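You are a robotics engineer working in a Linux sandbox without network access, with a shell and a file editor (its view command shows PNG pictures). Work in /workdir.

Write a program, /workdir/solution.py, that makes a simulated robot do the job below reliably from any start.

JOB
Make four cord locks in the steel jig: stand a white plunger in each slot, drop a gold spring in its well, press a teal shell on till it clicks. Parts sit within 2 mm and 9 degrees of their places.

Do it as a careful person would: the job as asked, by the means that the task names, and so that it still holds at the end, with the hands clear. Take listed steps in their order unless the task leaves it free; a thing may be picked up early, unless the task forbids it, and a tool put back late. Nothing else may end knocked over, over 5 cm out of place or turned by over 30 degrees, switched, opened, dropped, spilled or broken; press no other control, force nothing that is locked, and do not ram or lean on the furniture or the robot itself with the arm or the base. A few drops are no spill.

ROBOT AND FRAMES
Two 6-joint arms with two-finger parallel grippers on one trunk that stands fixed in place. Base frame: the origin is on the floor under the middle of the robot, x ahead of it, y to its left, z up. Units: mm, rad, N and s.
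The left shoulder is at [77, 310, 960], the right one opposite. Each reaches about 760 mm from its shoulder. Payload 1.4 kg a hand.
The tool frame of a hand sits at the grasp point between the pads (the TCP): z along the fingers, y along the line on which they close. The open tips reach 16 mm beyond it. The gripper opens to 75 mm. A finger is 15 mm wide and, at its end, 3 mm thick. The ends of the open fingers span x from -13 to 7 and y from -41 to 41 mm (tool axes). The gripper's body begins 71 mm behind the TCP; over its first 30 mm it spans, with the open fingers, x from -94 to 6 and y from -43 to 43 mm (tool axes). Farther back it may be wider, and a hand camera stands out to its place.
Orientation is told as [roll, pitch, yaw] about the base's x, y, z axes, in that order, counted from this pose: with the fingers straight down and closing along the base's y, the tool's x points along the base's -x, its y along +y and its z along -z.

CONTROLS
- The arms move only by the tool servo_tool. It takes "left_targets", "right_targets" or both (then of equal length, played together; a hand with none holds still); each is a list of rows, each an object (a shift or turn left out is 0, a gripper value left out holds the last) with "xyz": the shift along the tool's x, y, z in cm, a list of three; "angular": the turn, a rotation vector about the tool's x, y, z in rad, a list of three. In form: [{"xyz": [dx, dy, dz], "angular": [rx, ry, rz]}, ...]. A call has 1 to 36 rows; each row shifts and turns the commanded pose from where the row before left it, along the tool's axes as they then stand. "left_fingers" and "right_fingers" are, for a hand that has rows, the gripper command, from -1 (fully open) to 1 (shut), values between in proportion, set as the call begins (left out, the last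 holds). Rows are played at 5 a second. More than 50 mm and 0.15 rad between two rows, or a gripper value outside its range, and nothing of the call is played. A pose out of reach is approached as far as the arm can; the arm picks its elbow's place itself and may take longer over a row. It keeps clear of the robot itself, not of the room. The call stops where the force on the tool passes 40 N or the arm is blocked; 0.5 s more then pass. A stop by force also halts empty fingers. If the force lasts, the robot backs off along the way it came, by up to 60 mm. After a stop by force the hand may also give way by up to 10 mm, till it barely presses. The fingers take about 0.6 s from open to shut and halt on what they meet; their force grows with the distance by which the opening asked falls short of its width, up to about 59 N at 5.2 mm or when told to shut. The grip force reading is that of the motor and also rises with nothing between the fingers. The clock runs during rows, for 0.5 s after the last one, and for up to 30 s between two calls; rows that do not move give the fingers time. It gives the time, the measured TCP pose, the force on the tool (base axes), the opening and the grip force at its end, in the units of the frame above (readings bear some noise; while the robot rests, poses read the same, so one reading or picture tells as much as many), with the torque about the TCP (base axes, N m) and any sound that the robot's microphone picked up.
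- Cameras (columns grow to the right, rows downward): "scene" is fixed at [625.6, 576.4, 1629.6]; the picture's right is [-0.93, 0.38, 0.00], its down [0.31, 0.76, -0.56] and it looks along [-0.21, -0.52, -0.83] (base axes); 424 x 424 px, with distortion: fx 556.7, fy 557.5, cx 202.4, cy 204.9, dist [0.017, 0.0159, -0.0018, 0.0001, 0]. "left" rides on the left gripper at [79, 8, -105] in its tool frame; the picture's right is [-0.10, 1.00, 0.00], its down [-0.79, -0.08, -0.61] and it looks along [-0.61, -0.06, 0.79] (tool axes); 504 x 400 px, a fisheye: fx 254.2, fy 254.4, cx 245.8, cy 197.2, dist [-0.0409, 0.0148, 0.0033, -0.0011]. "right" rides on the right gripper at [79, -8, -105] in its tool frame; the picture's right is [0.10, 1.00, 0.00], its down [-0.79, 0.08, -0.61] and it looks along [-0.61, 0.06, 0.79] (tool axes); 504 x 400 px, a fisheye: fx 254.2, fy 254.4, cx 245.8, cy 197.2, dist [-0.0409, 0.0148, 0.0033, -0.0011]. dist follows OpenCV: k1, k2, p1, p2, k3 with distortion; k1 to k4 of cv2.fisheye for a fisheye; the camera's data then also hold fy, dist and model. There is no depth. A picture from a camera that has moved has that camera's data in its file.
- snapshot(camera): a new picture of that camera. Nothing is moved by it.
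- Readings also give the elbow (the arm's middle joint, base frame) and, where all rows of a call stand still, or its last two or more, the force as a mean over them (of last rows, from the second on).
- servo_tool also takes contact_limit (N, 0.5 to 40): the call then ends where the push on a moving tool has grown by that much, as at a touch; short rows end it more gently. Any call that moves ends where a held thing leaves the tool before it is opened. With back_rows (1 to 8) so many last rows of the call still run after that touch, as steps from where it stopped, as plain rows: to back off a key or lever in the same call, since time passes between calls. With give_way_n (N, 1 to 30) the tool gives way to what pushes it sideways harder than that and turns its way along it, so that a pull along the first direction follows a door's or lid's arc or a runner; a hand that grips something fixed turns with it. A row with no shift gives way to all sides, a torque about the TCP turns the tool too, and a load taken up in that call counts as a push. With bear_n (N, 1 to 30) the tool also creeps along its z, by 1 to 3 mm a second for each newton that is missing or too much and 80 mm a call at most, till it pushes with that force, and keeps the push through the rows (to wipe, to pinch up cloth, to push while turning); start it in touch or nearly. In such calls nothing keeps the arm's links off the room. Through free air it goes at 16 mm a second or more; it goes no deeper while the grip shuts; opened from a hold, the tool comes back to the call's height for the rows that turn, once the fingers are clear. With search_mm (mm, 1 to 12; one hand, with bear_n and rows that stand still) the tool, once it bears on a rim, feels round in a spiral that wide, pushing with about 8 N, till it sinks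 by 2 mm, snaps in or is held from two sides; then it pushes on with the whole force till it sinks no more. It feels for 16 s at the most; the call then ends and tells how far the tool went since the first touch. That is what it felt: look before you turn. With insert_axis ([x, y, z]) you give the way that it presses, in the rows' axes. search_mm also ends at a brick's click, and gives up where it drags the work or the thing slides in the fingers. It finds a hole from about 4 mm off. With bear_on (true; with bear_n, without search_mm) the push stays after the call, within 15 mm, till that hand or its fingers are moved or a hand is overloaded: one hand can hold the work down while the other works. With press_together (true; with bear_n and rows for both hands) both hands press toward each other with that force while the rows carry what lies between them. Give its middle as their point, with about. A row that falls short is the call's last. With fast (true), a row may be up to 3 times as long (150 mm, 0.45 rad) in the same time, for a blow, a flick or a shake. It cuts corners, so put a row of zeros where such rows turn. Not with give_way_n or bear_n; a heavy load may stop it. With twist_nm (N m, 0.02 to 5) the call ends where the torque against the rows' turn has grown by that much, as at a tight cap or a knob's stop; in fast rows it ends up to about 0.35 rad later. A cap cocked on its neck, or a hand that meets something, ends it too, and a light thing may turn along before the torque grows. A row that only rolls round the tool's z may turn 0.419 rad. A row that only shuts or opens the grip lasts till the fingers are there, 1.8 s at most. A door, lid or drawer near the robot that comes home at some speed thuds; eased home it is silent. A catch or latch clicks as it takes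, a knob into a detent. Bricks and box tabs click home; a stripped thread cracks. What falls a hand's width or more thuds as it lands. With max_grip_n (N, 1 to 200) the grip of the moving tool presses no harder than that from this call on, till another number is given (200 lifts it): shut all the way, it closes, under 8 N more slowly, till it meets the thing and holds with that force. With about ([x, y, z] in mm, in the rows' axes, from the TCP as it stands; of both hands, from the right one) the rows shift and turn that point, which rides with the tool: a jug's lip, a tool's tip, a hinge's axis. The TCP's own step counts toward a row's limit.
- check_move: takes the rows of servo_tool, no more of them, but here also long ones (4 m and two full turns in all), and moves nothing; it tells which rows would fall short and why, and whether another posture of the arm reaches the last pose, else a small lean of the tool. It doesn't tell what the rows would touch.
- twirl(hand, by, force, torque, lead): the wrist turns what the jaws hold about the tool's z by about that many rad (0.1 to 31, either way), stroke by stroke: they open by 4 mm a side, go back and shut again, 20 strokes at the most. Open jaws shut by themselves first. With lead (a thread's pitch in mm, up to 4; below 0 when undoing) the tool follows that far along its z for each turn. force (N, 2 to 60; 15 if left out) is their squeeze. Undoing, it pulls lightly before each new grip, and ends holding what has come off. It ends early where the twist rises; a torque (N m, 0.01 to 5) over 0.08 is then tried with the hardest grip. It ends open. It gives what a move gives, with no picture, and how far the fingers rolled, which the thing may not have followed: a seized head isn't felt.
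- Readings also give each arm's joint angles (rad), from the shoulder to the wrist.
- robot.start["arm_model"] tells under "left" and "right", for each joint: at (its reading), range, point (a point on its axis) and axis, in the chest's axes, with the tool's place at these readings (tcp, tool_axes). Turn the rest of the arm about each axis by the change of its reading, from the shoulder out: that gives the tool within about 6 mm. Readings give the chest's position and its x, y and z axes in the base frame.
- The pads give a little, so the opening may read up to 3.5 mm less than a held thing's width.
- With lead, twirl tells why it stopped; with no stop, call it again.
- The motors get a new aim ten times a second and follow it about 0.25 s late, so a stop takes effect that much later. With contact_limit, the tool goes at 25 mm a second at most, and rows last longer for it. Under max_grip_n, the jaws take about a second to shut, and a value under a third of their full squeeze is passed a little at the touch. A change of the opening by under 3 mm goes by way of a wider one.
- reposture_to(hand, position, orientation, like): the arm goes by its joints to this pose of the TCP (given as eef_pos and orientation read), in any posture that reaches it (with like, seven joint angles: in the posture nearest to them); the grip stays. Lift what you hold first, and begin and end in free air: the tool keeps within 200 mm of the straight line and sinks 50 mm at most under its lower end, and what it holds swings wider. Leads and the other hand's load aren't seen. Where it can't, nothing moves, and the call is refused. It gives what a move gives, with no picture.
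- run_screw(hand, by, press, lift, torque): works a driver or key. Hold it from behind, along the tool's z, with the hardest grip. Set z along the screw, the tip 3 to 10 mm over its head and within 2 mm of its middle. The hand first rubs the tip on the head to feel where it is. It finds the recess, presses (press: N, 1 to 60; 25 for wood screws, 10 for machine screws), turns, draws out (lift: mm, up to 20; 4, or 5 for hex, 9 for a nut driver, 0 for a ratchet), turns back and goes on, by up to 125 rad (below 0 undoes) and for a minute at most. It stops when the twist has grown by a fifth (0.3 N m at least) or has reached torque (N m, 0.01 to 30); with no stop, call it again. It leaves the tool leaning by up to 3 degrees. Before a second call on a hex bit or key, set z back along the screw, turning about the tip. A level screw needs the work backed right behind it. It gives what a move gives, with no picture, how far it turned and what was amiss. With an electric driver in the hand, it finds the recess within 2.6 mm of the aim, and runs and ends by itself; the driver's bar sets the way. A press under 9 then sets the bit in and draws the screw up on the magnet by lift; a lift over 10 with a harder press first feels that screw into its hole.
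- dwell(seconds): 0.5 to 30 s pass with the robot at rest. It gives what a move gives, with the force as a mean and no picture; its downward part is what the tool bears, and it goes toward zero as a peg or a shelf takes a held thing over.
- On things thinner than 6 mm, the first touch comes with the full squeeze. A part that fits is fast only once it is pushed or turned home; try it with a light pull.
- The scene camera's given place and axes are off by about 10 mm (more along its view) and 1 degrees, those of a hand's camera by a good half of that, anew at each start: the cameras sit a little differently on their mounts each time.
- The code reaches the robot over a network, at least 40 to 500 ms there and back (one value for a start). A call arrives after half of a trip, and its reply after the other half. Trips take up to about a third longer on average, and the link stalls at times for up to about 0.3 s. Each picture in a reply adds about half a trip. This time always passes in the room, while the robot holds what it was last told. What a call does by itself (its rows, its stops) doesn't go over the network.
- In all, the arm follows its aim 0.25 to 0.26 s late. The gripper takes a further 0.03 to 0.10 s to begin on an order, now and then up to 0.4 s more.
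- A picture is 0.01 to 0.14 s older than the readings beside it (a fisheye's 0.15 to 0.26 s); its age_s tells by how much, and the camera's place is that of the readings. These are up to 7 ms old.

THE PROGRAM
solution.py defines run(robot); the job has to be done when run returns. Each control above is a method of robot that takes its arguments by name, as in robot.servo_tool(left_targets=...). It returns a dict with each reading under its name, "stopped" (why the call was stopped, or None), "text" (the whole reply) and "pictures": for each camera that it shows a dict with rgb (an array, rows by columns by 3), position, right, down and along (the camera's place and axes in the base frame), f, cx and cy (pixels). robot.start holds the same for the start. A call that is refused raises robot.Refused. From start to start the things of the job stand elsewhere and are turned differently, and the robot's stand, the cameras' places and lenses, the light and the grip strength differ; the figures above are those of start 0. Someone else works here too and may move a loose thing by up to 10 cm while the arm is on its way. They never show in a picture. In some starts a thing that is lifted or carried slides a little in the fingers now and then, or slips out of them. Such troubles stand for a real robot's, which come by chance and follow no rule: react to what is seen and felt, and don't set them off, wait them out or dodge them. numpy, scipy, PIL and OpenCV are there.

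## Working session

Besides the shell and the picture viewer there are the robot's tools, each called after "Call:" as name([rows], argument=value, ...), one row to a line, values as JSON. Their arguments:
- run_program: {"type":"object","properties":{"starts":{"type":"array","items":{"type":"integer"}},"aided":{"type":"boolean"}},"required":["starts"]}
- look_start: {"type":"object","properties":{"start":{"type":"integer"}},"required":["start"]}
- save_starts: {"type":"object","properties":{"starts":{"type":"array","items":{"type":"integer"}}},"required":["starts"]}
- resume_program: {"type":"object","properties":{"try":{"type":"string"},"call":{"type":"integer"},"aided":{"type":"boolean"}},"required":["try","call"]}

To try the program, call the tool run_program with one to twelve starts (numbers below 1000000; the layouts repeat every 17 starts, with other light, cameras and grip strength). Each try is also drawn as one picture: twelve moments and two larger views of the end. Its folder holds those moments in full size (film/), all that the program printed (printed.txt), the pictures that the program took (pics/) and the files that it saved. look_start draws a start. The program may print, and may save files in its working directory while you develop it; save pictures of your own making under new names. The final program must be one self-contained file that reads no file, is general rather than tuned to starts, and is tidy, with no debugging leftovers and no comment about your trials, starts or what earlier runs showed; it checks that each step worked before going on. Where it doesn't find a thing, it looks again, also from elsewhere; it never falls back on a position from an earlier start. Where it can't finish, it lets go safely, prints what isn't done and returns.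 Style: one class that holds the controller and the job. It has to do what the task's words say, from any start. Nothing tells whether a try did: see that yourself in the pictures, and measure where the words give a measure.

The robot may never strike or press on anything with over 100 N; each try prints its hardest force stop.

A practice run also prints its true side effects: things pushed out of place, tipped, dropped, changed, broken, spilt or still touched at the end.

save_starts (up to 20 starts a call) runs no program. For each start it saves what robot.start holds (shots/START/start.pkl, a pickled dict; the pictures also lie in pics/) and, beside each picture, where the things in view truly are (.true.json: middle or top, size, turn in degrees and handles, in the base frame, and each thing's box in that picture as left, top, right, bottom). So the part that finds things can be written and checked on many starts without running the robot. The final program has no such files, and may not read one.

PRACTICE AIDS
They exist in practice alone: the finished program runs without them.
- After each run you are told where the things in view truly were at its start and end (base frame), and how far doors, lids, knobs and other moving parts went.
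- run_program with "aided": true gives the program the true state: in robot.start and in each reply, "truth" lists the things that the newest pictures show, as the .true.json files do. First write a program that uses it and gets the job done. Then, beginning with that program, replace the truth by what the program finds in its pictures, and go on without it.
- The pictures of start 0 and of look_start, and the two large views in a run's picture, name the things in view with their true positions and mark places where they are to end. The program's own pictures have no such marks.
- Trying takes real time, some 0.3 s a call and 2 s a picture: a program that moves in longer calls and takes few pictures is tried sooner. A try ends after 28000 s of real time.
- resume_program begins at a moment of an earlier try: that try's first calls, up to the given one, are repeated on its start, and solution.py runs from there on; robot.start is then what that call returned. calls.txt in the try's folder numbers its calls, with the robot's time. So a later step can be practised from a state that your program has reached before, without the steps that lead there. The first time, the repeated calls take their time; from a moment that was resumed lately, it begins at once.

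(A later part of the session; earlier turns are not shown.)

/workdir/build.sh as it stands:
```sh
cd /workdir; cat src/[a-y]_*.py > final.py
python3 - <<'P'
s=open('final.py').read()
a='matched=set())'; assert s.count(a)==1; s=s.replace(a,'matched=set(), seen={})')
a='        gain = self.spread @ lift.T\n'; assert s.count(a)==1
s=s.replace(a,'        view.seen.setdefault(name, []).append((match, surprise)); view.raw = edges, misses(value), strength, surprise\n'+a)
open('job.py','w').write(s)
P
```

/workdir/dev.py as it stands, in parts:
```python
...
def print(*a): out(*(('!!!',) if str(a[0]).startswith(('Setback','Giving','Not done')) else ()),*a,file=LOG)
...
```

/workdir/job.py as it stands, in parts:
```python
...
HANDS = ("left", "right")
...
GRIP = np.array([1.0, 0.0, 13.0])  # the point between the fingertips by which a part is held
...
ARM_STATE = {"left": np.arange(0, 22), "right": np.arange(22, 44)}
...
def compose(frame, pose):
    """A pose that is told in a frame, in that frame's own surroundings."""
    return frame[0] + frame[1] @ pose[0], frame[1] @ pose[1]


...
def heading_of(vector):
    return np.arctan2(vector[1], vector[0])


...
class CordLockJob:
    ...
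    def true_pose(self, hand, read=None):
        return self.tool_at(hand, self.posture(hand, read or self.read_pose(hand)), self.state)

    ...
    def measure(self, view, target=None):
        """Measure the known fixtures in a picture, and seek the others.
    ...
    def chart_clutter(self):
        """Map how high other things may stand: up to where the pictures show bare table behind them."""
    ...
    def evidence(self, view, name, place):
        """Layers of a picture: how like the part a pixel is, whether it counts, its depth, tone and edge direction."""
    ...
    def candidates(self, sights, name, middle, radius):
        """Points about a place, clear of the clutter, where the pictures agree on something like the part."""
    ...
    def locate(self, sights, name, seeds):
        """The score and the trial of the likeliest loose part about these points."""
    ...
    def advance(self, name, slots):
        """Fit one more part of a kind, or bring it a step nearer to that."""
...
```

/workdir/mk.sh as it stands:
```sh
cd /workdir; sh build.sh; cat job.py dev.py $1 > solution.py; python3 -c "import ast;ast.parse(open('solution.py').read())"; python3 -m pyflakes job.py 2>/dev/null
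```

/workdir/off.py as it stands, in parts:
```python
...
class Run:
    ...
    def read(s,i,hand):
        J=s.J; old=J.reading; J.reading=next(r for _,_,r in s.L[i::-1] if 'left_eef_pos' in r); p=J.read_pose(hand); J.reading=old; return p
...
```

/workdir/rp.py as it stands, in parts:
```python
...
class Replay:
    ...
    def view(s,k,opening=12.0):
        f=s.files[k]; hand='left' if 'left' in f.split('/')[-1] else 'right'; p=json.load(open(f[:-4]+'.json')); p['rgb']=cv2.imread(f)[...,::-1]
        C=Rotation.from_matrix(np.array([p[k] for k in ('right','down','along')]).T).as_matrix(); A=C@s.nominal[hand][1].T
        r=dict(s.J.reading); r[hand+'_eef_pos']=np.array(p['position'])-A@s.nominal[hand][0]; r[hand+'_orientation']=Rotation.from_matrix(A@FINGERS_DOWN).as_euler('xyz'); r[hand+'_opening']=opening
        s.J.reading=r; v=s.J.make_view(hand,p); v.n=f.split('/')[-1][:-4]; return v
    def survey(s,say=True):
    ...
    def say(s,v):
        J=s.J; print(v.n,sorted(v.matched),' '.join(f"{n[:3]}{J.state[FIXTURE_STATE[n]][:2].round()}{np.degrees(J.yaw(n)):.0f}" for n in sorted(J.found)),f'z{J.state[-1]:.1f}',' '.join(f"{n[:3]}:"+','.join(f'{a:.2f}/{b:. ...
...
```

```bash
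cd /workdir; head -c 1500 runs/029_start1020/calls.txt; echo; head -40 runs/029_start1020/printed.txt; ls runs/029_start1020/pics/*.png | sed 's/.*\///' | sort -n | head -110 | tr '\n' ' '; cat off.py; cat runs/029_start1020/pics/091_right.json
```

```text
1 2.7 s servo_tool
2 5.7 s servo_tool
3 6.0 s snapshot
4 8.4 s servo_tool
5 8.7 s snapshot
6 11.4 s servo_tool
7 11.6 s snapshot
8 14.9 s servo_tool
9 15.2 s snapshot
10 26.6 s servo_tool
11 29.6 s servo_tool
12 29.8 s snapshot
13 32.3 s servo_tool
14 32.5 s snapshot
15 35.2 s servo_tool
16 35.5 s snapshot
17 38.8 s servo_tool
18 39.0 s snapshot
19 52.2 s servo_tool
20 55.9 s servo_tool
21 56.1 s snapshot
22 58.2 s servo_tool
23 58.5 s snapshot
24 60.0 s servo_tool
25 60.9 s servo_tool
26 61.9 s servo_tool
27 62.8 s servo_tool
28 63.8 s servo_tool
29 64.0 s snapshot
30 65.1 s servo_tool
31 66.1 s servo_tool
32 67.2 s servo_tool
33 68.8 s servo_tool
34 69.0 s snapshot
35 71.0 s servo_tool
36 76.9 s servo_tool
37 77.2 s snapshot
38 78.5 s servo_tool
39 80.0 s servo_tool
40 82.8 s servo_tool
41 83.1 s snapshot
42 85.3 s servo_tool
43 87.0 s servo_tool
44 88.0 s servo_tool
45 88.9 s servo_tool
46 90.0 s servo_tool
47 90.9 s servo_tool
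48 91.9 s servo_tool
49 93.0 s servo_tool
50 94.4 s servo_tool
51 96.3 s servo_tool
52 97.7 s servo_tool
53 99.2 s servo_tool
54 102.2 s servo_tool
55 102.4 s snapshot
56 103.8 s servo_tool
57 104.7 s servo_tool
58 108.3 s servo_tool
59 108.5 s snapshot
60 109.9 s servo_tool
61 110.8 s servo_tool
62 114.4 s servo_tool
63 114.7 s snapshot
64 116.4 s servo_tool
65 117.3 s servo_tool
66 120.9 s servo_tool
67 121.2 s snapshot
68 127.9 s servo_tool
69 128.8 s servo_tool
70 133.2 s servo_tool
71 138.5 s servo_tool
72 138.7 s snapshot
73 141.9 s servo_tool
Setback: the fingers closed to 0.0 mm on a plunger.
Setback: the fingers closed to 0.0 mm on a plunger.
Setback: the fingers closed to 0.0 mm on a plunger.
Setback: the fingers closed to 0.0 mm on a plunger.
Setback: the fingers closed to 0.0 mm on a plunger.
Setback: the fingers closed to 0.0 mm on a plunger.
Setback: the fingers closed to 0.1 mm on a plunger.
Setback: the right hand does not get to a plunger.
Setback: the right hand feels nothing under it.
Setback: the fingers closed to 0.0 mm on a plunger.
Setback: the fingers closed to 0.0 mm on a plunger.
Setback: the fingers closed to 4.8 mm on a plunger.
Setback: the fingers closed to 5.6 mm on a plunger.
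Setback: the fingers closed to 5.6 mm on a plunger.
Setback: the fingers closed to 5.2 mm on a plunger.
Setback: the fingers closed to 0.1 mm on a plunger.
Setback: the right hand does not get to a plunger.
Setback: the fingers closed to 0.1 mm on a plunger.
Setback: the fingers closed to 0.1 mm on a plunger.
Setback: the fingers closed to 0.0 mm on a plunger.
Setback: the fingers closed to 0.0 mm on a plunger.
Setback: the fingers closed to 0.2 mm on a plunger.
Setback: the fingers closed to 0.0 mm on a plunger.
Setback: the fingers closed to 0.0 mm on a plunger.
Setback: the fingers closed to 0.1 mm on a plunger.
Setback: the fingers closed to 0.0 mm on a plunger.
Setback: the fingers closed to 0.0 mm on a plunger.
Setback: the fingers closed to 0.2 mm on a plunger.
Setback: the fingers closed to 0.1 mm on a plunger.
Setback: the fingers closed to 0.0 mm on a plunger.
Setback: the fingers closed to 0.1 mm on a plunger.
Setback: the fingers closed to 0.1 mm on a plunger.
Setback: the fingers closed to 0.1 mm on a plunger.
Setback: the fingers closed to 0.1 mm on a plunger.
Setback: the fingers closed to 0.0 mm on a plunger.
Setback: the fingers closed to 0.0 mm on a plunger.
Setback: the fingers closed to 0.1 mm on a plunger.
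Setback: the fingers closed to 0.2 mm on a plunger.
Setback: the fingers closed to 0.1 mm on a plunger.
Setback: the spring fixture is not where it was.
000_left.png 000_right.png 000_scene.png 004_left.png 006_left.png 009_left.png 011_left.png 015_right.png 018_right.png 020_right.png 023_right.png 027_left.png 030_left.png 037_left.png 042_left.png 047_left.png 052_left.png 069_left.png 074_left.png 079_left.png 084_left.png 091_right.png 093_right.png 099_right.png 104_right.png 113_left.png 118_left.png 122_left.png 127_left.png 133_right.png 135_right.png 141_right.png 146_right.png 155_left.png 159_left.png 163_left.png 168_left.png 174_right.png 176_right.png 180_right.png 187_right.png 195_left.png 199_left.png 204_left.png 208_left.png 214_right.png 216_right.png 221_right.png 228_right.png 236_left.png 240_left.png 244_left.png 248_left.png 254_right.png 256_right.png 261_right.png 267_right.png 274_left.png 279_left.png 283_left.png 287_left.png 293_right.png 295_right.png 300_right.png 305_right.png 313_left.png 317_left.png 321_left.png 326_left.png 330_left.png 332_left.png 337_left.png 346_left.png 349_left.png 353_left.png 369_left.png 373_left.png 377_left.png 381_left.png 386_left.png 388_left.png 393_left.png 401_left.png 404_left.png 409_left.png 424_left.png 428_left.png 433_left.png 437_left.png 442_right.png 444_right.png 448_right.png 456_right.png 463_left.png 467_left.png 471_left.png 476_left.png 481_right.png 483_right.png 488_right.png 499_left.png 503_left.png 507_left.png 511_left.png 513_left.png 518_left.png 526_left.png 529_left.png 533_left.png 548_left.png import pickle, json, glob, copy, sys, numpy as np, cv2, time
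from types import SimpleNamespace
import job
from job import *
np.set_printoptions(suppress=True,linewidth=200,precision=2)
def save(name,im): cv2.imwrite(name,np.clip(im,0,255).astype(np.uint8)[...,::-1])
def mk(st): return CordLockJob(SimpleNamespace(start=st))
def grid(ims,cols):
    ims=list(ims); h=max(i.shape[0] for i in ims); w=max(i.shape[1] for i in ims)
    ims=[np.pad(i,((0,h-i.shape[0]),(0,w-i.shape[1]),(0,0))) for i in ims]
    while len(ims)%cols: ims.append(ims[0]*0)
    return np.vstack([np.hstack(ims[i:i+cols]) for i in range(0,len(ims),cols)])
class U(pickle.Unpickler):
    def find_class(s,m,n): return getattr(job,n) if m.startswith('<') else super().find_class(m,n)
class Run:
    def __init__(s,name):
        s.dir=sorted(glob.glob(f'runs/{name}')+glob.glob(f'runs/{name}_*'))[0]; s.L=pickle.load(open(s.dir+'/log.pkl','rb')); s.N={}; s.order=[]
        for n in U(open(s.dir+'/notes.pkl','rb')).load():
            if n[0]=='look': s.N[n[1]]=n; s.order.append(n[1])
        s.J=mk(s.L[0][2]); s.snaps=[i for i,l in enumerate(s.L) if l[0]=='snapshot']
        s.files=sorted((f for f in glob.glob(s.dir+'/pics/*.png') if int(f.split('/')[-1].split('_')[0])),key=lambda f:int(f.split('/')[-1].split('_')[0]))
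        if len(s.files)!=len(s.snaps): print('pics',len(s.files),'snaps',len(s.snaps))
    def pic(s,i,cam):
        p=dict(s.L[i][2]['pictures'][cam])
        if 'rgb' not in p: p['rgb']=cv2.imread(s.files[s.snaps.index(i)])[...,::-1]
        return p
    def restore(s,i):
        J=s.J; n=s.N[i]; J.state=n[3].copy(); J.spread=n[6].copy(); a=J.arms[n[2]]; a.mount=n[4]; a.command=n[5]
        J.stages,J.stock,a.held,J.found=copy.deepcopy(n[7][:4])
    def view(s,i,before=False):
        J=s.J; n=s.N[i]; J.reading=next(r for _,_,r in s.L[i::-1] if 'left_eef_pos' in r); s.restore(i)
        if before:
            k=s.order.index(i); p=s.N[s.order[k-1]]; J.state=p[3].copy(); J.spread=p[6].copy()
            j=next((j for j in s.order[k-1::-1] if s.N[j][2]==n[2]),None)
            J.arms[n[2]].last_view=SimpleNamespace(read=s.read(j,n[2]),matched=set(J.found)) if j else None
        v=J.make_view(n[2],s.pic(i,n[2])); v.followed=set(); v.state=J.state.copy(); v.cam=J.camera_at(v.hand,v.posture,J.state); v.truth=s.L[i][2].get('truth'); v.tool=J.true_pose(v.hand); v.n=i; return v
    def read(s,i,hand):
        J=s.J; old=J.reading; J.reading=next(r for _,_,r in s.L[i::-1] if 'left_eef_pos' in r); p=J.read_pose(hand); J.reading=old; return p
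def crop(v,box=(190,90,320,220),k=5,gamma=0.8):
    im=cv2.resize(v.image[box[1]:box[3],box[0]:box[2]],None,fx=k,fy=k,interpolation=cv2.INTER_CUBIC); im=np.ascontiguousarray(255*(np.clip(im,0,255)/255)**gamma)
    cv2.putText(im,str(getattr(v,'n','')),(3,15),0,0.5,(255,255,0))
    def draw(P,col=(255,0,0),cam=None,r=1):
        for u in (CordLockJob.project(v,cam or v.cam,np.array(P,float).reshape(-1,3))+0.5-box[:2])*k-0.5: cv2.circle(im,(int(round(u[0])),int(round(u[1]))),r,col,-1)
    return im,draw
def boxpts(L,W,H,step=1.5):
    o=outline(L+4,W+4,step)[0]*[L/(L+4),W/(W+4),1]; c=np.array([(a*L/2,b*W/2,z) for a in (-1,1) for b in (-1,1) for z in np.arange(0,H,step)])
    return np.vstack([o,o+H*UP,c])
def overlay(R,i,box=(100,0,400,260),k=2,v=None):
    J=R.J; v=v or R.view(i); v.cam=J.camera_at(v.hand,v.posture,J.state); im,d=crop(v,box,k)
    for n in J.found:
        cam=J.camera_on(v,n,J.state); e=J.visible_edges(v,n,cam).model
        if len(e[0])<5: continue
        m,ac,st=J.find_edges(v,cam,e,3); d(e[0],cam=cam)
        for u in (m[st>2.5]+0.5-box[:2])*k-0.5: cv2.circle(im,(int(round(u[0])),int(round(u[1]))),1,(0,255,0),-1)
    a=J.arms[v.hand]
    if a.held: p=compose(J.true_pose(v.hand),a.held.pose); d(p[0]+boxpts(*PARTS[a.held.name][:3],2)@p[1].T,(0,0,255))
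    return im
{"position": [344.8, 49.0, 927.6], "right": [-0.4042, 0.9115, -0.0763], "down": [0.3534, 0.2325, 0.9062], "along": [0.8437, 0.3393, -0.4161], "f": 254.2, "cx": 245.8, "cy": 197.2, "fy": 254.4, "dist": [-0.0409, 0.0148, 0.0033, -0.0011], "model": "fisheye", "age_s": 0.184}
```

```bash
cd /workdir; cat mont.py; cat runs/029_start1012/printed.txt | head -30; cat runs/029_start1013/printed.txt | head -30; ls shots | wc -l; ls shots | tr '\n' ' '
```

```text
import sys
from PIL import Image, ImageDraw
def mont(files,out,cols=3,crop=None,scale=1):
    ims=[]
    for f in files:
        im=Image.open(f).convert('RGB')
        if crop: im=im.crop(crop)
        if scale!=1: im=im.resize((int(im.width*scale),int(im.height*scale)),Image.BICUBIC)
        ImageDraw.Draw(im).text((2,2),f.split('/')[-1],fill=(255,255,0)); ims.append(im)
    w=max(i.width for i in ims);h=max(i.height for i in ims)
    W=Image.new('RGB',(w*cols,h*((len(ims)+cols-1)//cols)))
    for i,im in enumerate(ims): W.paste(im,(w*(i%cols),h*(i//cols)))
    W.save(out)
if __name__=='__main__':
    import argparse
    a=argparse.ArgumentParser(); a.add_argument('files',nargs='+'); a.add_argument('-o',default='pics/m.png'); a.add_argument('-c',type=int,default=3); a.add_argument('-s',type=float,default=1); a.add_argument('-b')
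    a=a.parse_args(); mont(a.files,a.o,a.c,tuple(map(int,a.b.split(','))) if a.b else None,a.s)
Setback: the fingers closed to 10.2 mm on a plunger.
Setback: a plunger is lost.
Setback: the fingers closed to 10.4 mm on a plunger.
Setback: a plunger is lost.
Setback: the fingers closed to 10.4 mm on a plunger.
Setback: the left hand does not get to a plunger.
Setback: the fingers closed to 0.0 mm on a plunger.
Setback: a plunger is lost.
Setback: the fingers closed to 10.9 mm on a plunger.
Setback: a plunger is lost.
Not done: slot 1 lacks its plunger, spring, shell.
Not done: slot 2 lacks its plunger, spring, shell.
Not done: slot 3 lacks its plunger, spring, shell.
Not done: slot 4 lacks its plunger, spring, shell.
Setback: the fingers closed to 10.5 mm on a plunger.
Setback: a plunger is lost.
Setback: the fingers closed to 10.2 mm on a plunger.
Setback: a plunger is lost.
Setback: the fingers closed to 10.4 mm on a plunger.
Setback: the right arm stops short of its goal.
Setback: the right arm stops short of its goal.
Setback: the right arm stops short of its goal.
Setback: the right arm stops short of its goal.
Setback: the right arm stops short of its goal.
Setback: the right arm stops short of its goal.
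Setback: the right arm stops short of its goal.
Setback: the right arm stops short of its goal.
Setback: the right arm stops short of its goal.
Setback: the right arm stops short of its goal.
Setback: the right arm stops short of its goal.
Setback: the fingers closed to 10.4 mm on a plunger.
Setback: a plunger is lost.
Not done: slot 1 lacks its plunger, spring, shell.
Not done: slot 2 lacks its plunger, spring, shell.
Not done: slot 3 lacks its plunger, spring, shell.
Not done: slot 4 lacks its plunger, spring, shell.
20
0 1 10 1012 1013 1020 11 12 13 14 15 16 2 3 4 5 6 7 8 9 
```

```bash
cd /workdir; cat > r1.py <<'E'
from rp import *
R=Replay(sys.argv[1]); R.survey()
J=R.J
print('arm states'); 
for h in HANDS: print(h, J.state[ARM_STATE[h]][:16].round(3))
n=int(sys.argv[2]); ims=[]
for k in range(8,n):
    v=R.view(k,17.0); J.measure(v); R.say(v)
    print('      tool',J.true_pose(v.hand)[0].round(1),'read',v.read[0].round(1), 'heading',np.degrees(heading_of(-v.read[1][:,0])).round())
for h in HANDS: print(h, J.state[ARM_STATE[h]][:16].round(3))
E
time python3 r1.py 029_start1020 28
```

```text
calib True [ 3.89  0.59 -7.22]
startleft []  z740.0 
004_left ['spring'] spr[573. 131.]90 z739.8 spr:0.83/0.6
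006_left ['plunger', 'shell', 'spring'] plu[500. 304.]-58 she[ 519. -111.]-90 spr[571. 132.]87 z742.9 spr:0.61/0.8,0.87/1.1 plu:0.98/1.7 she:0.96/0.7
009_left ['plunger', 'spring'] plu[499. 305.]-58 she[ 516. -111.]-90 spr[569. 132.]87 z742.0 spr:0.92/1.2 plu:0.95/0.7
011_left ['shell'] plu[499. 304.]-58 she[ 517. -112.]-90 spr[569. 130.]87 z742.1 she:0.95/1.4
calib True [ 5.82  2.06 -7.26]
startright ['jig'] jig[ 587. -145.]88 plu[499. 304.]-58 she[ 517. -112.]-90 spr[569. 130.]87 z742.0 jig:0.87/0.6
015_right ['shell'] jig[ 604. -133.]88 plu[499. 303.]-58 she[ 517. -113.]-90 spr[569. 130.]86 z741.4 jig:0.24/0.2,0.70/1.0 she:0.62/0.5,0.93/1.4
018_right ['jig', 'shell'] jig[ 607. -124.]89 plu[500. 307.]-58 she[ 521. -109.]-89 spr[571. 134.]87 z742.5 she:0.93/0.8 jig:0.93/1.7
020_right ['jig', 'shell'] jig[ 605. -121.]88 plu[500. 309.]-58 she[ 520. -107.]-90 spr[571. 136.]87 z742.8 jig:0.91/1.7 she:0.96/0.9
023_right [] jig[ 605. -121.]88 plu[500. 309.]-58 she[ 520. -107.]-90 spr[571. 136.]87 z742.8 
arm states
left [ 0.91  0.98  0.04 -0.01 -0.01  0.   -0.01 -0.01 -0.   -0.01  0.01 -0.04  0.   -0.   -0.    0.  ]
right [ 0.46  0.29 -0.11 -0.   -0.   -0.    0.01 -0.01 -0.01 -0.04 -0.02 -0.01  0.   -0.01  0.   -0.  ]
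027_left ['plunger'] jig[ 606. -122.]88 plu[501. 308.]-58 she[ 520. -108.]-90 spr[572. 135.]87 z742.9 plu:0.99/1.0
      tool [462.9 325.5 873.7] read [452.2 315.9 868.5] heading -55.0
030_left ['plunger'] jig[ 606. -123.]88 plu[501. 309.]-58 she[ 520. -108.]-90 spr[572. 135.]87 z741.7 plu:0.99/1.5
      tool [462.2 323.6 801.6] read [451.4 314.7 797.7] heading -56.0
037_left ['plunger'] jig[ 606. -122.]88 plu[501. 309.]-58 she[ 520. -108.]-90 spr[572. 135.]87 z741.5 plu:0.99/1.1
      tool [463.5 323.  783.6] read [452.8 314.2 780. ] heading -56.0
042_left ['plunger'] jig[ 606. -122.]88 plu[501. 309.]-58 she[ 520. -108.]-90 spr[572. 135.]87 z741.4 plu:0.99/0.8
      tool [464.4 323.4 778.7] read [453.6 314.4 775.1] heading -56.0
047_left ['plunger'] jig[ 605. -122.]88 plu[501. 309.]-58 she[ 520. -108.]-90 spr[572. 135.]87 z741.4 plu:0.97/1.6
      tool [463.5 323.7 791.1] read [453.4 314.7 788.1] heading -56.0
052_left ['jig', 'spring'] jig[ 607. -120.]88 plu[500. 309.]-58 she[ 520. -106.]-90 spr[571. 136.]87 z741.5 spr:0.97/0.5 jig:0.95/1.7
      tool [482.6 108.8 870.1] read [470.3 103.5 867.1] heading -70.0
069_left ['jig', 'spring'] jig[ 606. -119.]88 plu[499. 309.]-58 she[ 520. -105.]-90 spr[570. 136.]87 z741.2 spr:0.94/0.7 jig:0.84/1.1 she:0.30/0.3,0.30/0.3
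      tool [486.9 121.9 840.7] read [474.6 117.1 838.5] heading -109.0
074_left ['spring'] jig[ 606. -119.]88 plu[499. 309.]-58 she[ 520. -105.]-90 spr[570. 136.]87 z740.8 spr:0.93/2.0
      tool [472.6 119.  840.5] read [462.3 114.4 839.3] heading -52.0
079_left ['jig', 'plunger', 'shell'] jig[ 607. -117.]88 plu[499. 310.]-58 she[ 519. -104.]-90 spr[570. 138.]87 z740.8 jig:0.93/1.4 plu:0.96/0.7 she:0.97/1.9 spr:0.72/0.4,0.72/0.4
      tool [470.2 108.8 845.1] read [460.3 102.8 844.4] heading 6.0
084_left ['jig', 'shell', 'spring'] jig[ 606. -117.]88 plu[498. 310.]-58 she[ 519. -104.]-90 spr[570. 138.]87 z740.7 spr:0.89/0.7 jig:0.87/0.7 she:0.88/0.8 plu:0.20/0.2,0.20/0.2
      tool [477.4  97.3 842.5] read [468.6  92.6 841.4] heading 63.0
091_right ['jig', 'plunger', 'shell', 'spring'] jig[ 607. -115.]88 plu[499. 311.]-58 she[ 520. -103.]-89 spr[571. 139.]87 z741.4 jig:0.94/0.7 spr:0.95/0.9 plu:0.83/1.0 she:0.97/0.7
      tool [456.1 113.7 878.2] read [455.3  92.2 871.1] heading 20.0
093_right ['jig', 'shell', 'spring'] jig[ 607. -115.]88 plu[499. 311.]-58 she[ 520. -103.]-90 spr[571. 139.]87 z740.5 jig:0.96/1.1 plu:0.78/0.8,0.78/0.8 spr:0.86/0.5 she:0.96/0.5
      tool [458.3 116.7 787.7] read [456.9  95.2 781.1] heading 19.0
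099_right ['jig', 'plunger', 'shell', 'spring'] jig[ 607. -115.]88 plu[499. 312.]-58 she[ 520. -103.]-90 spr[571. 139.]87 z740.3 jig:0.92/0.7 plu:0.83/1.0 she:0.95/0.3 spr:0.82/0.6
      tool [458.  116.7 771.8] read [457.2  95.  765.6] heading 19.0
104_right ['jig', 'plunger', 'shell'] jig[ 607. -115.]88 plu[499. 312.]-58 she[ 520. -103.]-90 spr[571. 139.]87 z740.1 jig:0.87/1.3 plu:0.82/0.6 spr:0.79/0.7,0.79/0.7 she:0.94/0.5
      tool [458.4 117.3 768.1] read [457.4  95.9 761.9] heading 19.0
113_left ['jig', 'spring'] jig[ 607. -115.]88 plu[499. 312.]-58 she[ 520. -103.]-89 spr[571. 139.]87 z740.0 spr:0.94/0.9 jig:0.86/0.7 she:0.35/0.3,0.35/0.3
      tool [486.  124.  840.6] read [472.5 116.7 840.3] heading -109.0
118_left ['spring'] jig[ 607. -115.]88 plu[499. 312.]-58 she[ 520. -103.]-89 spr[571. 139.]87 z740.0 spr:0.91/1.3
      tool [471.2 119.4 838.3] read [459.8 111.9 838.2] heading -52.0
122_left ['jig', 'plunger', 'shell'] jig[ 607. -115.]88 plu[499. 312.]-58 she[ 520. -103.]-89 spr[571. 139.]87 z739.9 jig:0.82/0.8,0.82/0.8 plu:0.96/1.0 she:0.98/0.9 spr:0.41/0.5,0.41/0.5
      tool [466.3 108.1 840.6] read [456.2 100.5 841.2] heading 5.0
127_left ['jig', 'shell', 'spring'] jig[ 607. -115.]88 plu[499. 312.]-58 she[ 520. -103.]-89 spr[571. 139.]87 z740.0 spr:0.89/0.5 jig:0.94/0.7 she:0.87/0.6 plu:0.17/0.2,0.17/0.2
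      tool [474.5  96.  843.2] read [465.2  89.9 843.2] heading 62.0
133_right ['jig', 'shell', 'spring'] jig[ 607. -115.]88 plu[499. 312.]-58 she[ 520. -103.]-89 spr[571. 139.]87 z740.0 jig:0.96/0.7 spr:0.95/0.5 plu:0.79/0.6,0.79/0.7 she:0.97/0.5
      tool [454.2 115.6 871.7] read [453.7  94.1 865.7] heading 20.0
135_right ['jig', 'shell', 'spring'] jig[ 607. -115.]88 plu[499. 312.]-58 she[ 520. -103.]-90 spr[571. 139.]87 z740.2 jig:0.93/0.8 plu:0.73/0.7,0.73/0.7 spr:0.88/0.5 she:0.96/0.5
      tool [458.3 119.  791. ] read [457.6  96.8 784.8] heading 19.0
left [ 1.16 -0.03 -0.39 -0.01 -0.    0.   -0.02 -0.02 -0.01 -0.04  0.01 -0.04  0.    0.   -0.    0.  ]
right [ 0.98 -0.87 -1.07 -0.01 -0.01 -0.    0.02 -0.01 -0.01 -0.07 -0.01 -0.01  0.   -0.    0.   -0.  ]
real	0m10.225s
user	0m10.511s
sys	0m0.443s
```

```bash
cd /workdir; P=runs/029_start1020/pics; python3 mont.py $P/000_right.png $P/015_right.png $P/018_right.png $P/020_right.png $P/023_right.png $P/091_right.png $P/093_right.png $P/099_right.png $P/084_left.png -c 3 -o pics/m.png
```

```text
(no output)
```

View /workdir/pics/m.png

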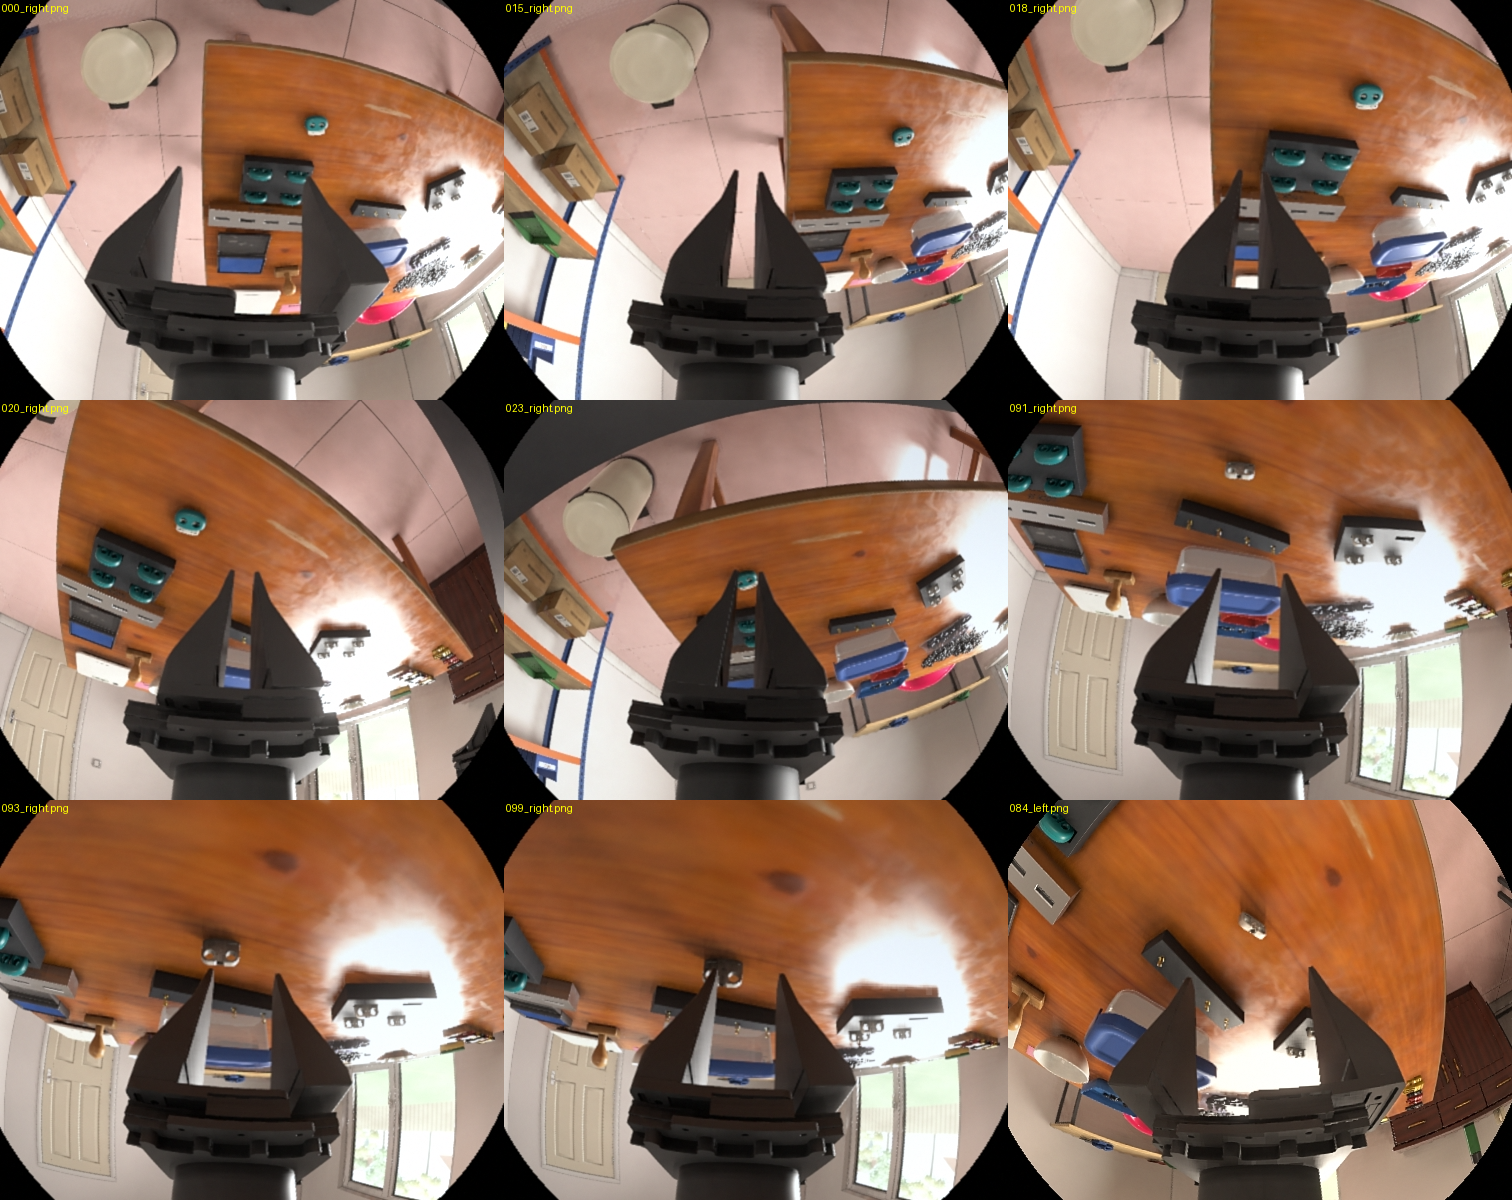

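```bash
cd /workdir; cat > r2.py <<'E'
from rp import *
R=Replay('029_start1020'); R.survey(False)
J=R.J; J.chart_clutter(); V={}
for k in range(8,26):
    n=int(R.files[k].split('/')[-1][:3]); op={69:70,74:70,79:70,84:70,113:70,118:70,122:70,127:70,91:37,93:37,99:37,104:0}.get(n,17)
    if n==47: J.stock['plunger'].pop(0)
    v=R.view(k,op); J.measure(v); V[n]=v
    if n in(84,127):
        vs=[V[m] for m in ((69,74,79,84) if n==84 else (113,118,122,127))]; place=np.array([475,112,750.])
        S=[J.evidence(v,'plunger',place) for v in vs]
        print('left',J.locate(S,'plunger',J.candidates(S,'plunger',place,100.)))
        for s in S: print('   cam',s.camera[0], s.view.matched)
    if n==99:
        vs=[V[m] for m in (91,93,99)]; place=np.array([475,112,750.])
        S=[J.evidence(v,'plunger',place) for v in vs]
        print('right',J.locate(S,'plunger',J.candidates(S,'plunger',place,50.)), 'grip',compose(J.true_pose('right'),(GRIP,np.eye(3)))[0])
        for s in S: print('   cam',s.camera[0], s.view.matched)
E
time python3 r2.py
```

```text
left (np.float64(1.8120574393749047), array([481.76, 108.89, 751.8 ,   1.87,  -0.01,   6.25]))
   cam [530.05 215.36 936.57] {'spring', 'jig'}
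   cam [420.15 206.71 936.9 ] {'spring'}
   cam [369.23 110.38 941.93] {'shell', 'plunger', 'spring', 'jig'}
   cam [422.16  12.48 939.89] {'shell', 'spring', 'jig'}
right (np.float64(1.1090865751269776), array([481.33, 109.03, 752.11,   1.8 ,  -0.03,  -3.02])) grip [464.23 118.75 760.47]
   cam [336.49  61.17 928.86] {'shell', 'plunger', 'spring', 'jig'}
   cam [337.91  64.56 838.38] {'shell', 'spring', 'jig'}
   cam [338.43  64.7  823.25] {'shell', 'spring', 'jig'}
left (np.float64(1.839602482247533), array([482.33, 110.  , 750.64,   1.87,  -0.02,   6.3 ]))
   cam [529.21 215.34 937.61] {'spring', 'jig'}
   cam [419.08 206.29 934.88] {'spring'}
   cam [365.68 110.29 938.15] {'shell', 'plunger', 'spring', 'jig'}
   cam [419.    11.35 940.73] {'shell', 'spring', 'jig'}
real	0m22.584s
user	0m22.973s
sys	0m0.320s
```

```bash
cd /workdir; cat dev.py x7.py
```

```text
import pickle, time, traceback, copy
np.set_printoptions(suppress=True, linewidth=220, precision=2)
NM={'plunger':'white plunger','spring':'gold spring','shell':'teal shell'}
LOG=open('dev.txt','w',buffering=1); out=print
def print(*a): out(*(('!!!',) if str(a[0]).startswith(('Setback','Giving','Not done')) else ()),*a,file=LOG)
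class Rec:
    def __init__(s, robot):
        s.r = robot; s.start = robot.start; s.Refused = robot.Refused; s.log = [('start', {}, robot.start)]; s.truth = robot.start.get('truth'); s.fix = {}
        s.things = {}; s.note(robot.start)
    def note(s, r):
        if r.get('truth'):
            s.truth = r['truth']
            for t in s.truth:
                if t['name'] not in NM.values() and t['name'] != 'cord lock shell':
                    o = s.fix.get(t['name'])
                    if o and np.linalg.norm(np.subtract(o['centre'], t['centre'])) > 4: print('!!! MOVED', t['name'], o['centre'], o['yaw'], t['centre'], t['yaw'])
                    s.fix[t['name']] = t
    def __getattr__(s, name):
        def f(**k):
            r = getattr(s.r, name)(**k); q = dict(r); q['pictures'] = {c: {a: b for a, b in p.items() if a != 'rgb'} for c, p in (r.get('pictures') or {}).items()}
            s.log.append((name, k, q)); s.note(r)
            if name != 'snapshot':
                h = k.get('hand') or ('left' if 'left_targets' in k else 'right')
                print('   ', len(s.log) - 1, h[0], 't', r['time_s'], r[h + '_eef_pos'], 'F', r[h + '_contact_force'], 'op', r[h + '_opening'], r[h + '_grip_force'], r['stopped'] or '', r.get('heard') or '')
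            return r
        return f
    def near(s, p, d=15):
        return [(t['name'][-6:], t['centre'], t['yaw'], t['tilt']) for t in s.truth or [] if t['name'] in NM.values() and np.linalg.norm(np.array(t['centre'])[:2] - p[:2]) < d]
class Dev(CordLockJob):
    def make_view(s, *a):
        v = CordLockJob.make_view(s, *a); v.n = len(s.robot.log) - 1; return v
    def world(s, fx, pose):
        F = s.robot.fix.get('steel jig' if fx == 'jig' else fx + ' holder')
        if not F: return None
        y = np.radians(F['yaw']); y += np.pi * np.round((s.yaw(fx) - y) / np.pi)
        return compose((np.r_[F['centre'][:2], 740 + FIXTURES[fx][2]], turn(y * UP)), relative(pose, s.fixture_pose(fx)))
    def measure(s, v, target=None):
        t0 = time.process_time(); CordLockJob.measure(s, v, target); hand = v.hand; a = s.arms[hand]; tool = s.true_pose(hand, v.read); msg = ''
        if a.held and target in s.found:
            nm = a.held.name; c = compose(compose(tool, a.held.pose), (np.array([0, 0, PARTS[nm][2] / 2]), np.eye(3))); w = s.world(target, c)
            T = [t for t in s.robot.truth or [] if t['name'] == NM[nm]]
            msg = f'foot {relative(compose(tool, a.held.pose), s.fixture_pose(target))[0]}'
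            if w and T:
                t = min(T, key=lambda t: np.linalg.norm(w[0] - t['centre'])); e = w[0] - t['centre']; hd = unit((tool[1] @ [-1, 0, 0]) * [1, 1, 0])
                msg += f" ERR {nm} {np.array([e @ hd, e @ np.cross(UP, hd), e[2]])} true {t['centre']} {t['yaw']} {t['tilt']}"
        elif target == 'jig': msg = str(s.robot.near(tool[0], 20))
        print('  look', v.n, hand[0], target, ' '.join(f"{n[:3]}{'' if n in v.matched else '!'}:" + ','.join(f'{a:.2f}/{b:.1f}' for a, b in m) for n, m in v.seen.items()), f'{time.process_time()-t0:.1f}s', msg)
        s.notes.append(('look', v.n, hand, s.state.copy(), a.mount, a.command, s.spread.copy(), copy.deepcopy((s.stages, s.stock, a.held, s.found))))
        return v
    def plan(s, parts, slots):
        t0 = time.process_time(); part, g, slot, goal = p = CordLockJob.plan(s, parts, slots)
        print('PLAN', part.name, part.pocket, f'{g.hand} end={g.endwise} tilt={g.tilt} up={g.upright:.2f} op={g.opening} low={g.low} cost={g.cost:.2f}', 'slot', slot, goal if slot is not None else (goal[0], np.arctan2(-goal[1][1, 0], -goal[1][0, 0]).round(2)), f'{time.process_time()-t0:.1f}s'); return p
    def truth_near(s, name, p, d=40):
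        T = {tuple(t['centre']): (t['centre'], t['yaw'], t['tilt']) for _, _, r in s.robot.log[-9:] for t in r.get('truth') or [] if t['name'] == NM[name]}
        return sorted([t for t in T.values() if np.linalg.norm(np.subtract(t[0], p)[:2]) < d], key=lambda t: np.linalg.norm(np.subtract(t[0], p)))[:2]
    def show(s, name, t):
        if t is None: return 'None'
        fx = s.nearest_fixture(t[:3]); w = s.world(fx, trial_pose(t)) or trial_pose(t)
        return f"{w[0].round(1)} ang {np.degrees((t[3:] + np.pi) % (2 * np.pi) - np.pi).round()} tilt {np.degrees(np.arccos(np.clip(w[1][2, 2], -1, 1))):.0f} TRUE {s.truth_near(name, w[0])}"
    def inspect(s, name, slots, place, radius):
        n = len(s.robot.log); t0 = time.process_time(); sc, t = CordLockJob.inspect(s, name, slots, place, radius)
        ids = [i for i in range(n, len(s.robot.log)) if s.robot.log[i][0] == 'snapshot']; s.notes.append(('inspect', name, slots, place, radius, ids, sc, t))
        print('!!! INSPECT', name, place.round(), radius, ids, f'score {sc:.2f}', s.show(name, t), f'{time.process_time()-t0:.0f}s'); return sc, t
    def settle(s, name, t):
        t = CordLockJob.settle(s, name, t); print('!!! SETTLE', s.show(name, t)); return t
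    def adopt(s, *a):
        ok = CordLockJob.adopt(s, *a)
        if ok: print('!!! ADOPTED', s.stages, s.stock)
        return ok
    def tamp(s, *a):
        ok = CordLockJob.tamp(s, *a); print('!!! TAMP', ok); return ok
    def refine(s, sights, name, trials, free, *a):
        sc, t = CordLockJob.refine(s, sights, name, trials, free, *a)
        if free[0] == 0.8:
            other = [CordLockJob.refine(s, sights, name, s.standing_trial(name, 'jig', k, SEATED[name])[None], free)[0] for k in range(4) if s.stages[k] == list(PARTS).index(name) and np.linalg.norm(s.seat('jig', k)[:2] - t[:2]) > 20][:1]
            print('SEEN', name, sights[0].view.n, f'{sc:.2f}', np.round(other, 2), s.show(name, t))
        elif free[0] == 3.0: print('!!! FOLLOW', sights[0].view.n, sights[0].view.matched, f'{sc:.2f}', (t - trials[0])[:2], s.show(name, t))
        return sc, t
    def chart_clutter(s):
        CordLockJob.chart_clutter(s); s.notes.append(('clutter', s.clutter[::5, ::5].copy(), s.state.copy()))
def run(robot):
    r = Rec(robot); J = Dev(r); J.notes = []
    try: go(J, r)
    except Exception: print(traceback.format_exc())
    finally:
        print('END stages', J.stages, 'calls', len(r.log)); out('END stages', J.stages, 'calls', len(r.log))
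        pickle.dump(r.log, open('log.pkl', 'wb')); pickle.dump(J.notes, open('notes.pkl', 'wb'))
def go(J,r): J.run()
```

```bash
cd /workdir; cat > x15.py <<'E'
def go(J,r):
    J.survey()
    for _ in range(2): 
        try: J.advance('plunger',[0,1,2,3])
        except Setback as e: print('Setback',e); break
E
sh mk.sh x15.py
```

```text
(no output)
```

Call:
run_program(starts=[1020], aided=true)

```text
start 1020: the program ran to its end; ended at 178 s after 107 calls; force stops 0; side effects: none; picture: runs/031_start1020/film.png
truly, at the start (base frame, mm): steel jig middle [590.0, -129.0, 750.0], turned -93.0 degrees; white plunger middle [456.0, 313.0, 762.0], turned -59.0 degrees; white plunger middle [487.0, 261.0, 762.0], turned -59.0 degrees; white plunger middle [497.0, 337.0, 762.0], turned -59.0 degrees; white plunger middle [528.0, 286.0, 762.0], turned -59.0 degrees; teal shell middle [479.0, -84.0, 763.0], turned -91.0 degrees; teal shell middle [478.0, -144.0, 763.0], turned -91.0 degrees; teal shell middle [527.0, -84.0, 763.0], turned -91.0 degrees; teal shell middle [526.0, -144.0, 763.0], turned -91.0 degrees; finished teal lock middle [395.0, -70.0, 746.0], turned -78.0 degrees; shell holder middle [503.0, -114.0, 749.0], turned -91.0 degrees; narrow yellow prong middle [368.0, 663.0, 745.0], turned -94.0 degrees; plunger holder middle [492.0, 299.0, 749.0], turned -59.0 degrees; spring holder middle [560.0, 126.0, 749.0], turned -94.0 degrees
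truly, at the end (base frame, mm): steel jig middle [590.0, -129.0, 750.0], turned -93.0 degrees; white plunger middle [587.0, -198.0, 765.0], turned -93.0 degrees; white plunger middle [487.0, 261.0, 762.0], turned -59.0 degrees; white plunger middle [497.0, 337.0, 762.0], turned -59.0 degrees; white plunger middle [528.0, 286.0, 762.0], turned -59.0 degrees; gold spring middle [555.0, 72.0, 760.0], turned -64.0 degrees; teal shell middle [479.0, -84.0, 763.0], turned -91.0 degrees; teal shell middle [478.0, -144.0, 763.0], turned -91.0 degrees; teal shell middle [527.0, -84.0, 763.0], turned -91.0 degrees; teal shell middle [526.0, -144.0, 763.0], turned -91.0 degrees; shell holder middle [503.0, -114.0, 749.0], turned -91.0 degrees; ink pad middle [720.0, -150.0, 748.0], turned 90.0 degrees; finished teal lock middle [395.0, -70.0, 746.0], turned -78.0 degrees; CHECKED stamp middle [790.0, -30.0, 779.0], turned 100.0 degrees; spring holder middle [560.0, 126.0, 749.0], turned -94.0 degrees; narrow yellow prong middle [368.0, 663.0, 745.0], turned -94.0 degrees
END stages [1, 0, 0, 0] calls 108
```

```bash
cd /workdir; grep -v '^    ' runs/031_start1020/dev.txt | cut -c1-250; diff <(head -107 runs/031_start1020/calls.txt) <(head -107 runs/029_start1020/calls.txt) | head -20
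```

```text
  look 0 l None  1.8s 
  look 3 l None spr:0.81/0.4 1.6s 
  look 5 l None spr:0.87/0.8 plu:0.98/1.4 she:0.96/0.6 1.1s 
  look 7 l None spr:0.92/1.4 plu:0.95/1.0 0.5s 
  look 9 l None she:0.95/1.1 0.6s 
  look 0 r None jig:0.87/0.6 0.6s 
  look 12 r None jig!:0.00/0.3,0.23/1.1,0.23/1.1,0.23/1.1,0.23/1.1,0.00/0.2 she:0.69/0.5,0.93/1.3,0.93/1.3,0.93/1.3,0.93/1.3 0.5s 
  look 14 r None she:0.93/0.7 jig:0.93/1.8 0.1s 
  look 16 r None jig:0.92/1.5 she:0.98/0.7 0.1s 
  look 18 r None  0.0s 
PLAN plunger 0 left end=False tilt=0.44 up=0.44 op=17.0 low=False cost=0.17 slot None (array([455.4 ,   0.54, 769.14]), np.float64(-0.12)) 2.7s
  look 21 l plunger plu:0.99/1.3 spr:0.93/0.8 0.1s 
  look 23 l plunger plu:0.99/1.2 0.0s 
  look 28 l plunger plu:0.98/1.5 0.0s 
  look 33 l plunger plu:0.98/0.7 0.0s 
  look 36 l plunger plu:0.98/1.0 0.0s foot [-29.53 -23.54   7.99] ERR plunger [0.19 0.6  0.49] true [456.0, 312.0, 775.0] -59.0 0
  look 40 l None jig:0.94/2.1 she:0.99/1.8 spr:0.95/0.6 plu:0.83/0.8 0.1s 
  look 54 l None jig:0.99/2.3 she:0.96/1.4 0.1s 
  look 58 l None spr:0.94/1.2 she:0.98/0.9 jig:0.97/1.6 0.1s 
  look 62 l None she:0.99/1.8 spr:0.92/1.0 jig!:0.69/0.7,0.69/0.7 plu:0.84/0.3 0.2s 
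  look 66 l None jig:0.97/2.3 she:0.99/1.0 spr:0.94/0.7 0.1s 
!!! INSPECT plunger [460.  -0. 741.] 100.0 [54, 58, 62, 66] score 1.91 [445.6  -7.5 751.3] ang [-6.  2.  2.] tilt 3 TRUE [([445.0, -8.0, 749.0], -7.0, 0)] 4s
!!! SETTLE [445.6  -7.5 749.5] ang [-6.  0.  0.] tilt 0 TRUE [([445.0, -8.0, 749.0], -7.0, 0)]
PLAN plunger None right end=True tilt=0.44 up=0.44 op=37.0 low=False cost=0.46 slot 0 4.71238898038469 1.2s
  look 71 r None jig:0.96/1.7 spr!:0.78/0.5,0.78/0.5 0.1s 
  look 73 r None jig:0.98/1.3 she:0.91/1.4 spr:0.82/1.1 0.1s 
  look 78 r None jig:0.96/3.2 she:0.89/2.2 spr!:0.71/1.0,0.71/1.0 0.1s 
  look 82 r None jig:0.98/0.9 she:0.86/0.8 spr!:0.56/0.4,0.56/0.4 0.2s 
  look 85 r None jig:0.97/1.1 she:0.91/0.3 spr!:0.74/0.8,0.74/0.8 0.2s 
  look 89 r jig jig:0.98/2.6 she:0.98/1.1 0.1s foot [-64.55   7.27  82.29] ERR plunger [-0.63 -0.15 -0.61] true [580.0, -193.0, 853.0] -92.0 1
  look 91 r jig jig:0.97/1.4 she:0.97/2.0 0.1s foot [-68.62   0.75  23.04] ERR plunger [-0.33 -0.55 -0.86] true [586.0, -197.0, 794.0] -92.0 1
  look 96 r jig jig:0.99/1.5 she:0.97/1.3 0.1s foot [-69.56  -0.51   4.4 ] ERR plunger [-0.11 -0.52 -1.5 ] true [587.0, -198.0, 776.0] -93.0 1
  look 105 r jig jig:0.99/1.5 she:0.97/1.0 0.1s foot [-69.8    0.18  -6.58] ERR plunger [-0.79 -0.74 -1.48] true [587.0, -198.0, 765.0] -93.0 1
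END stages [1, 0, 0, 0] calls 108
3c3
< 3 5.9 s snapshot
---
> 3 6.0 s snapshot
6c6
< 6 11.3 s servo_tool
---
> 6 11.4 s servo_tool
9,107c9,107
< 9 15.1 s snapshot
< 10 24.5 s servo_tool
< 11 27.5 s servo_tool
< 12 27.8 s snapshot
< 13 30.3 s servo_tool
< 14 30.6 s snapshot
< 15 33.3 s servo_tool
< 16 33.5 s snapshot
< 17 36.8 s servo_tool
< 18 37.1 s snapshot
< 19 48.3 s servo_tool
```

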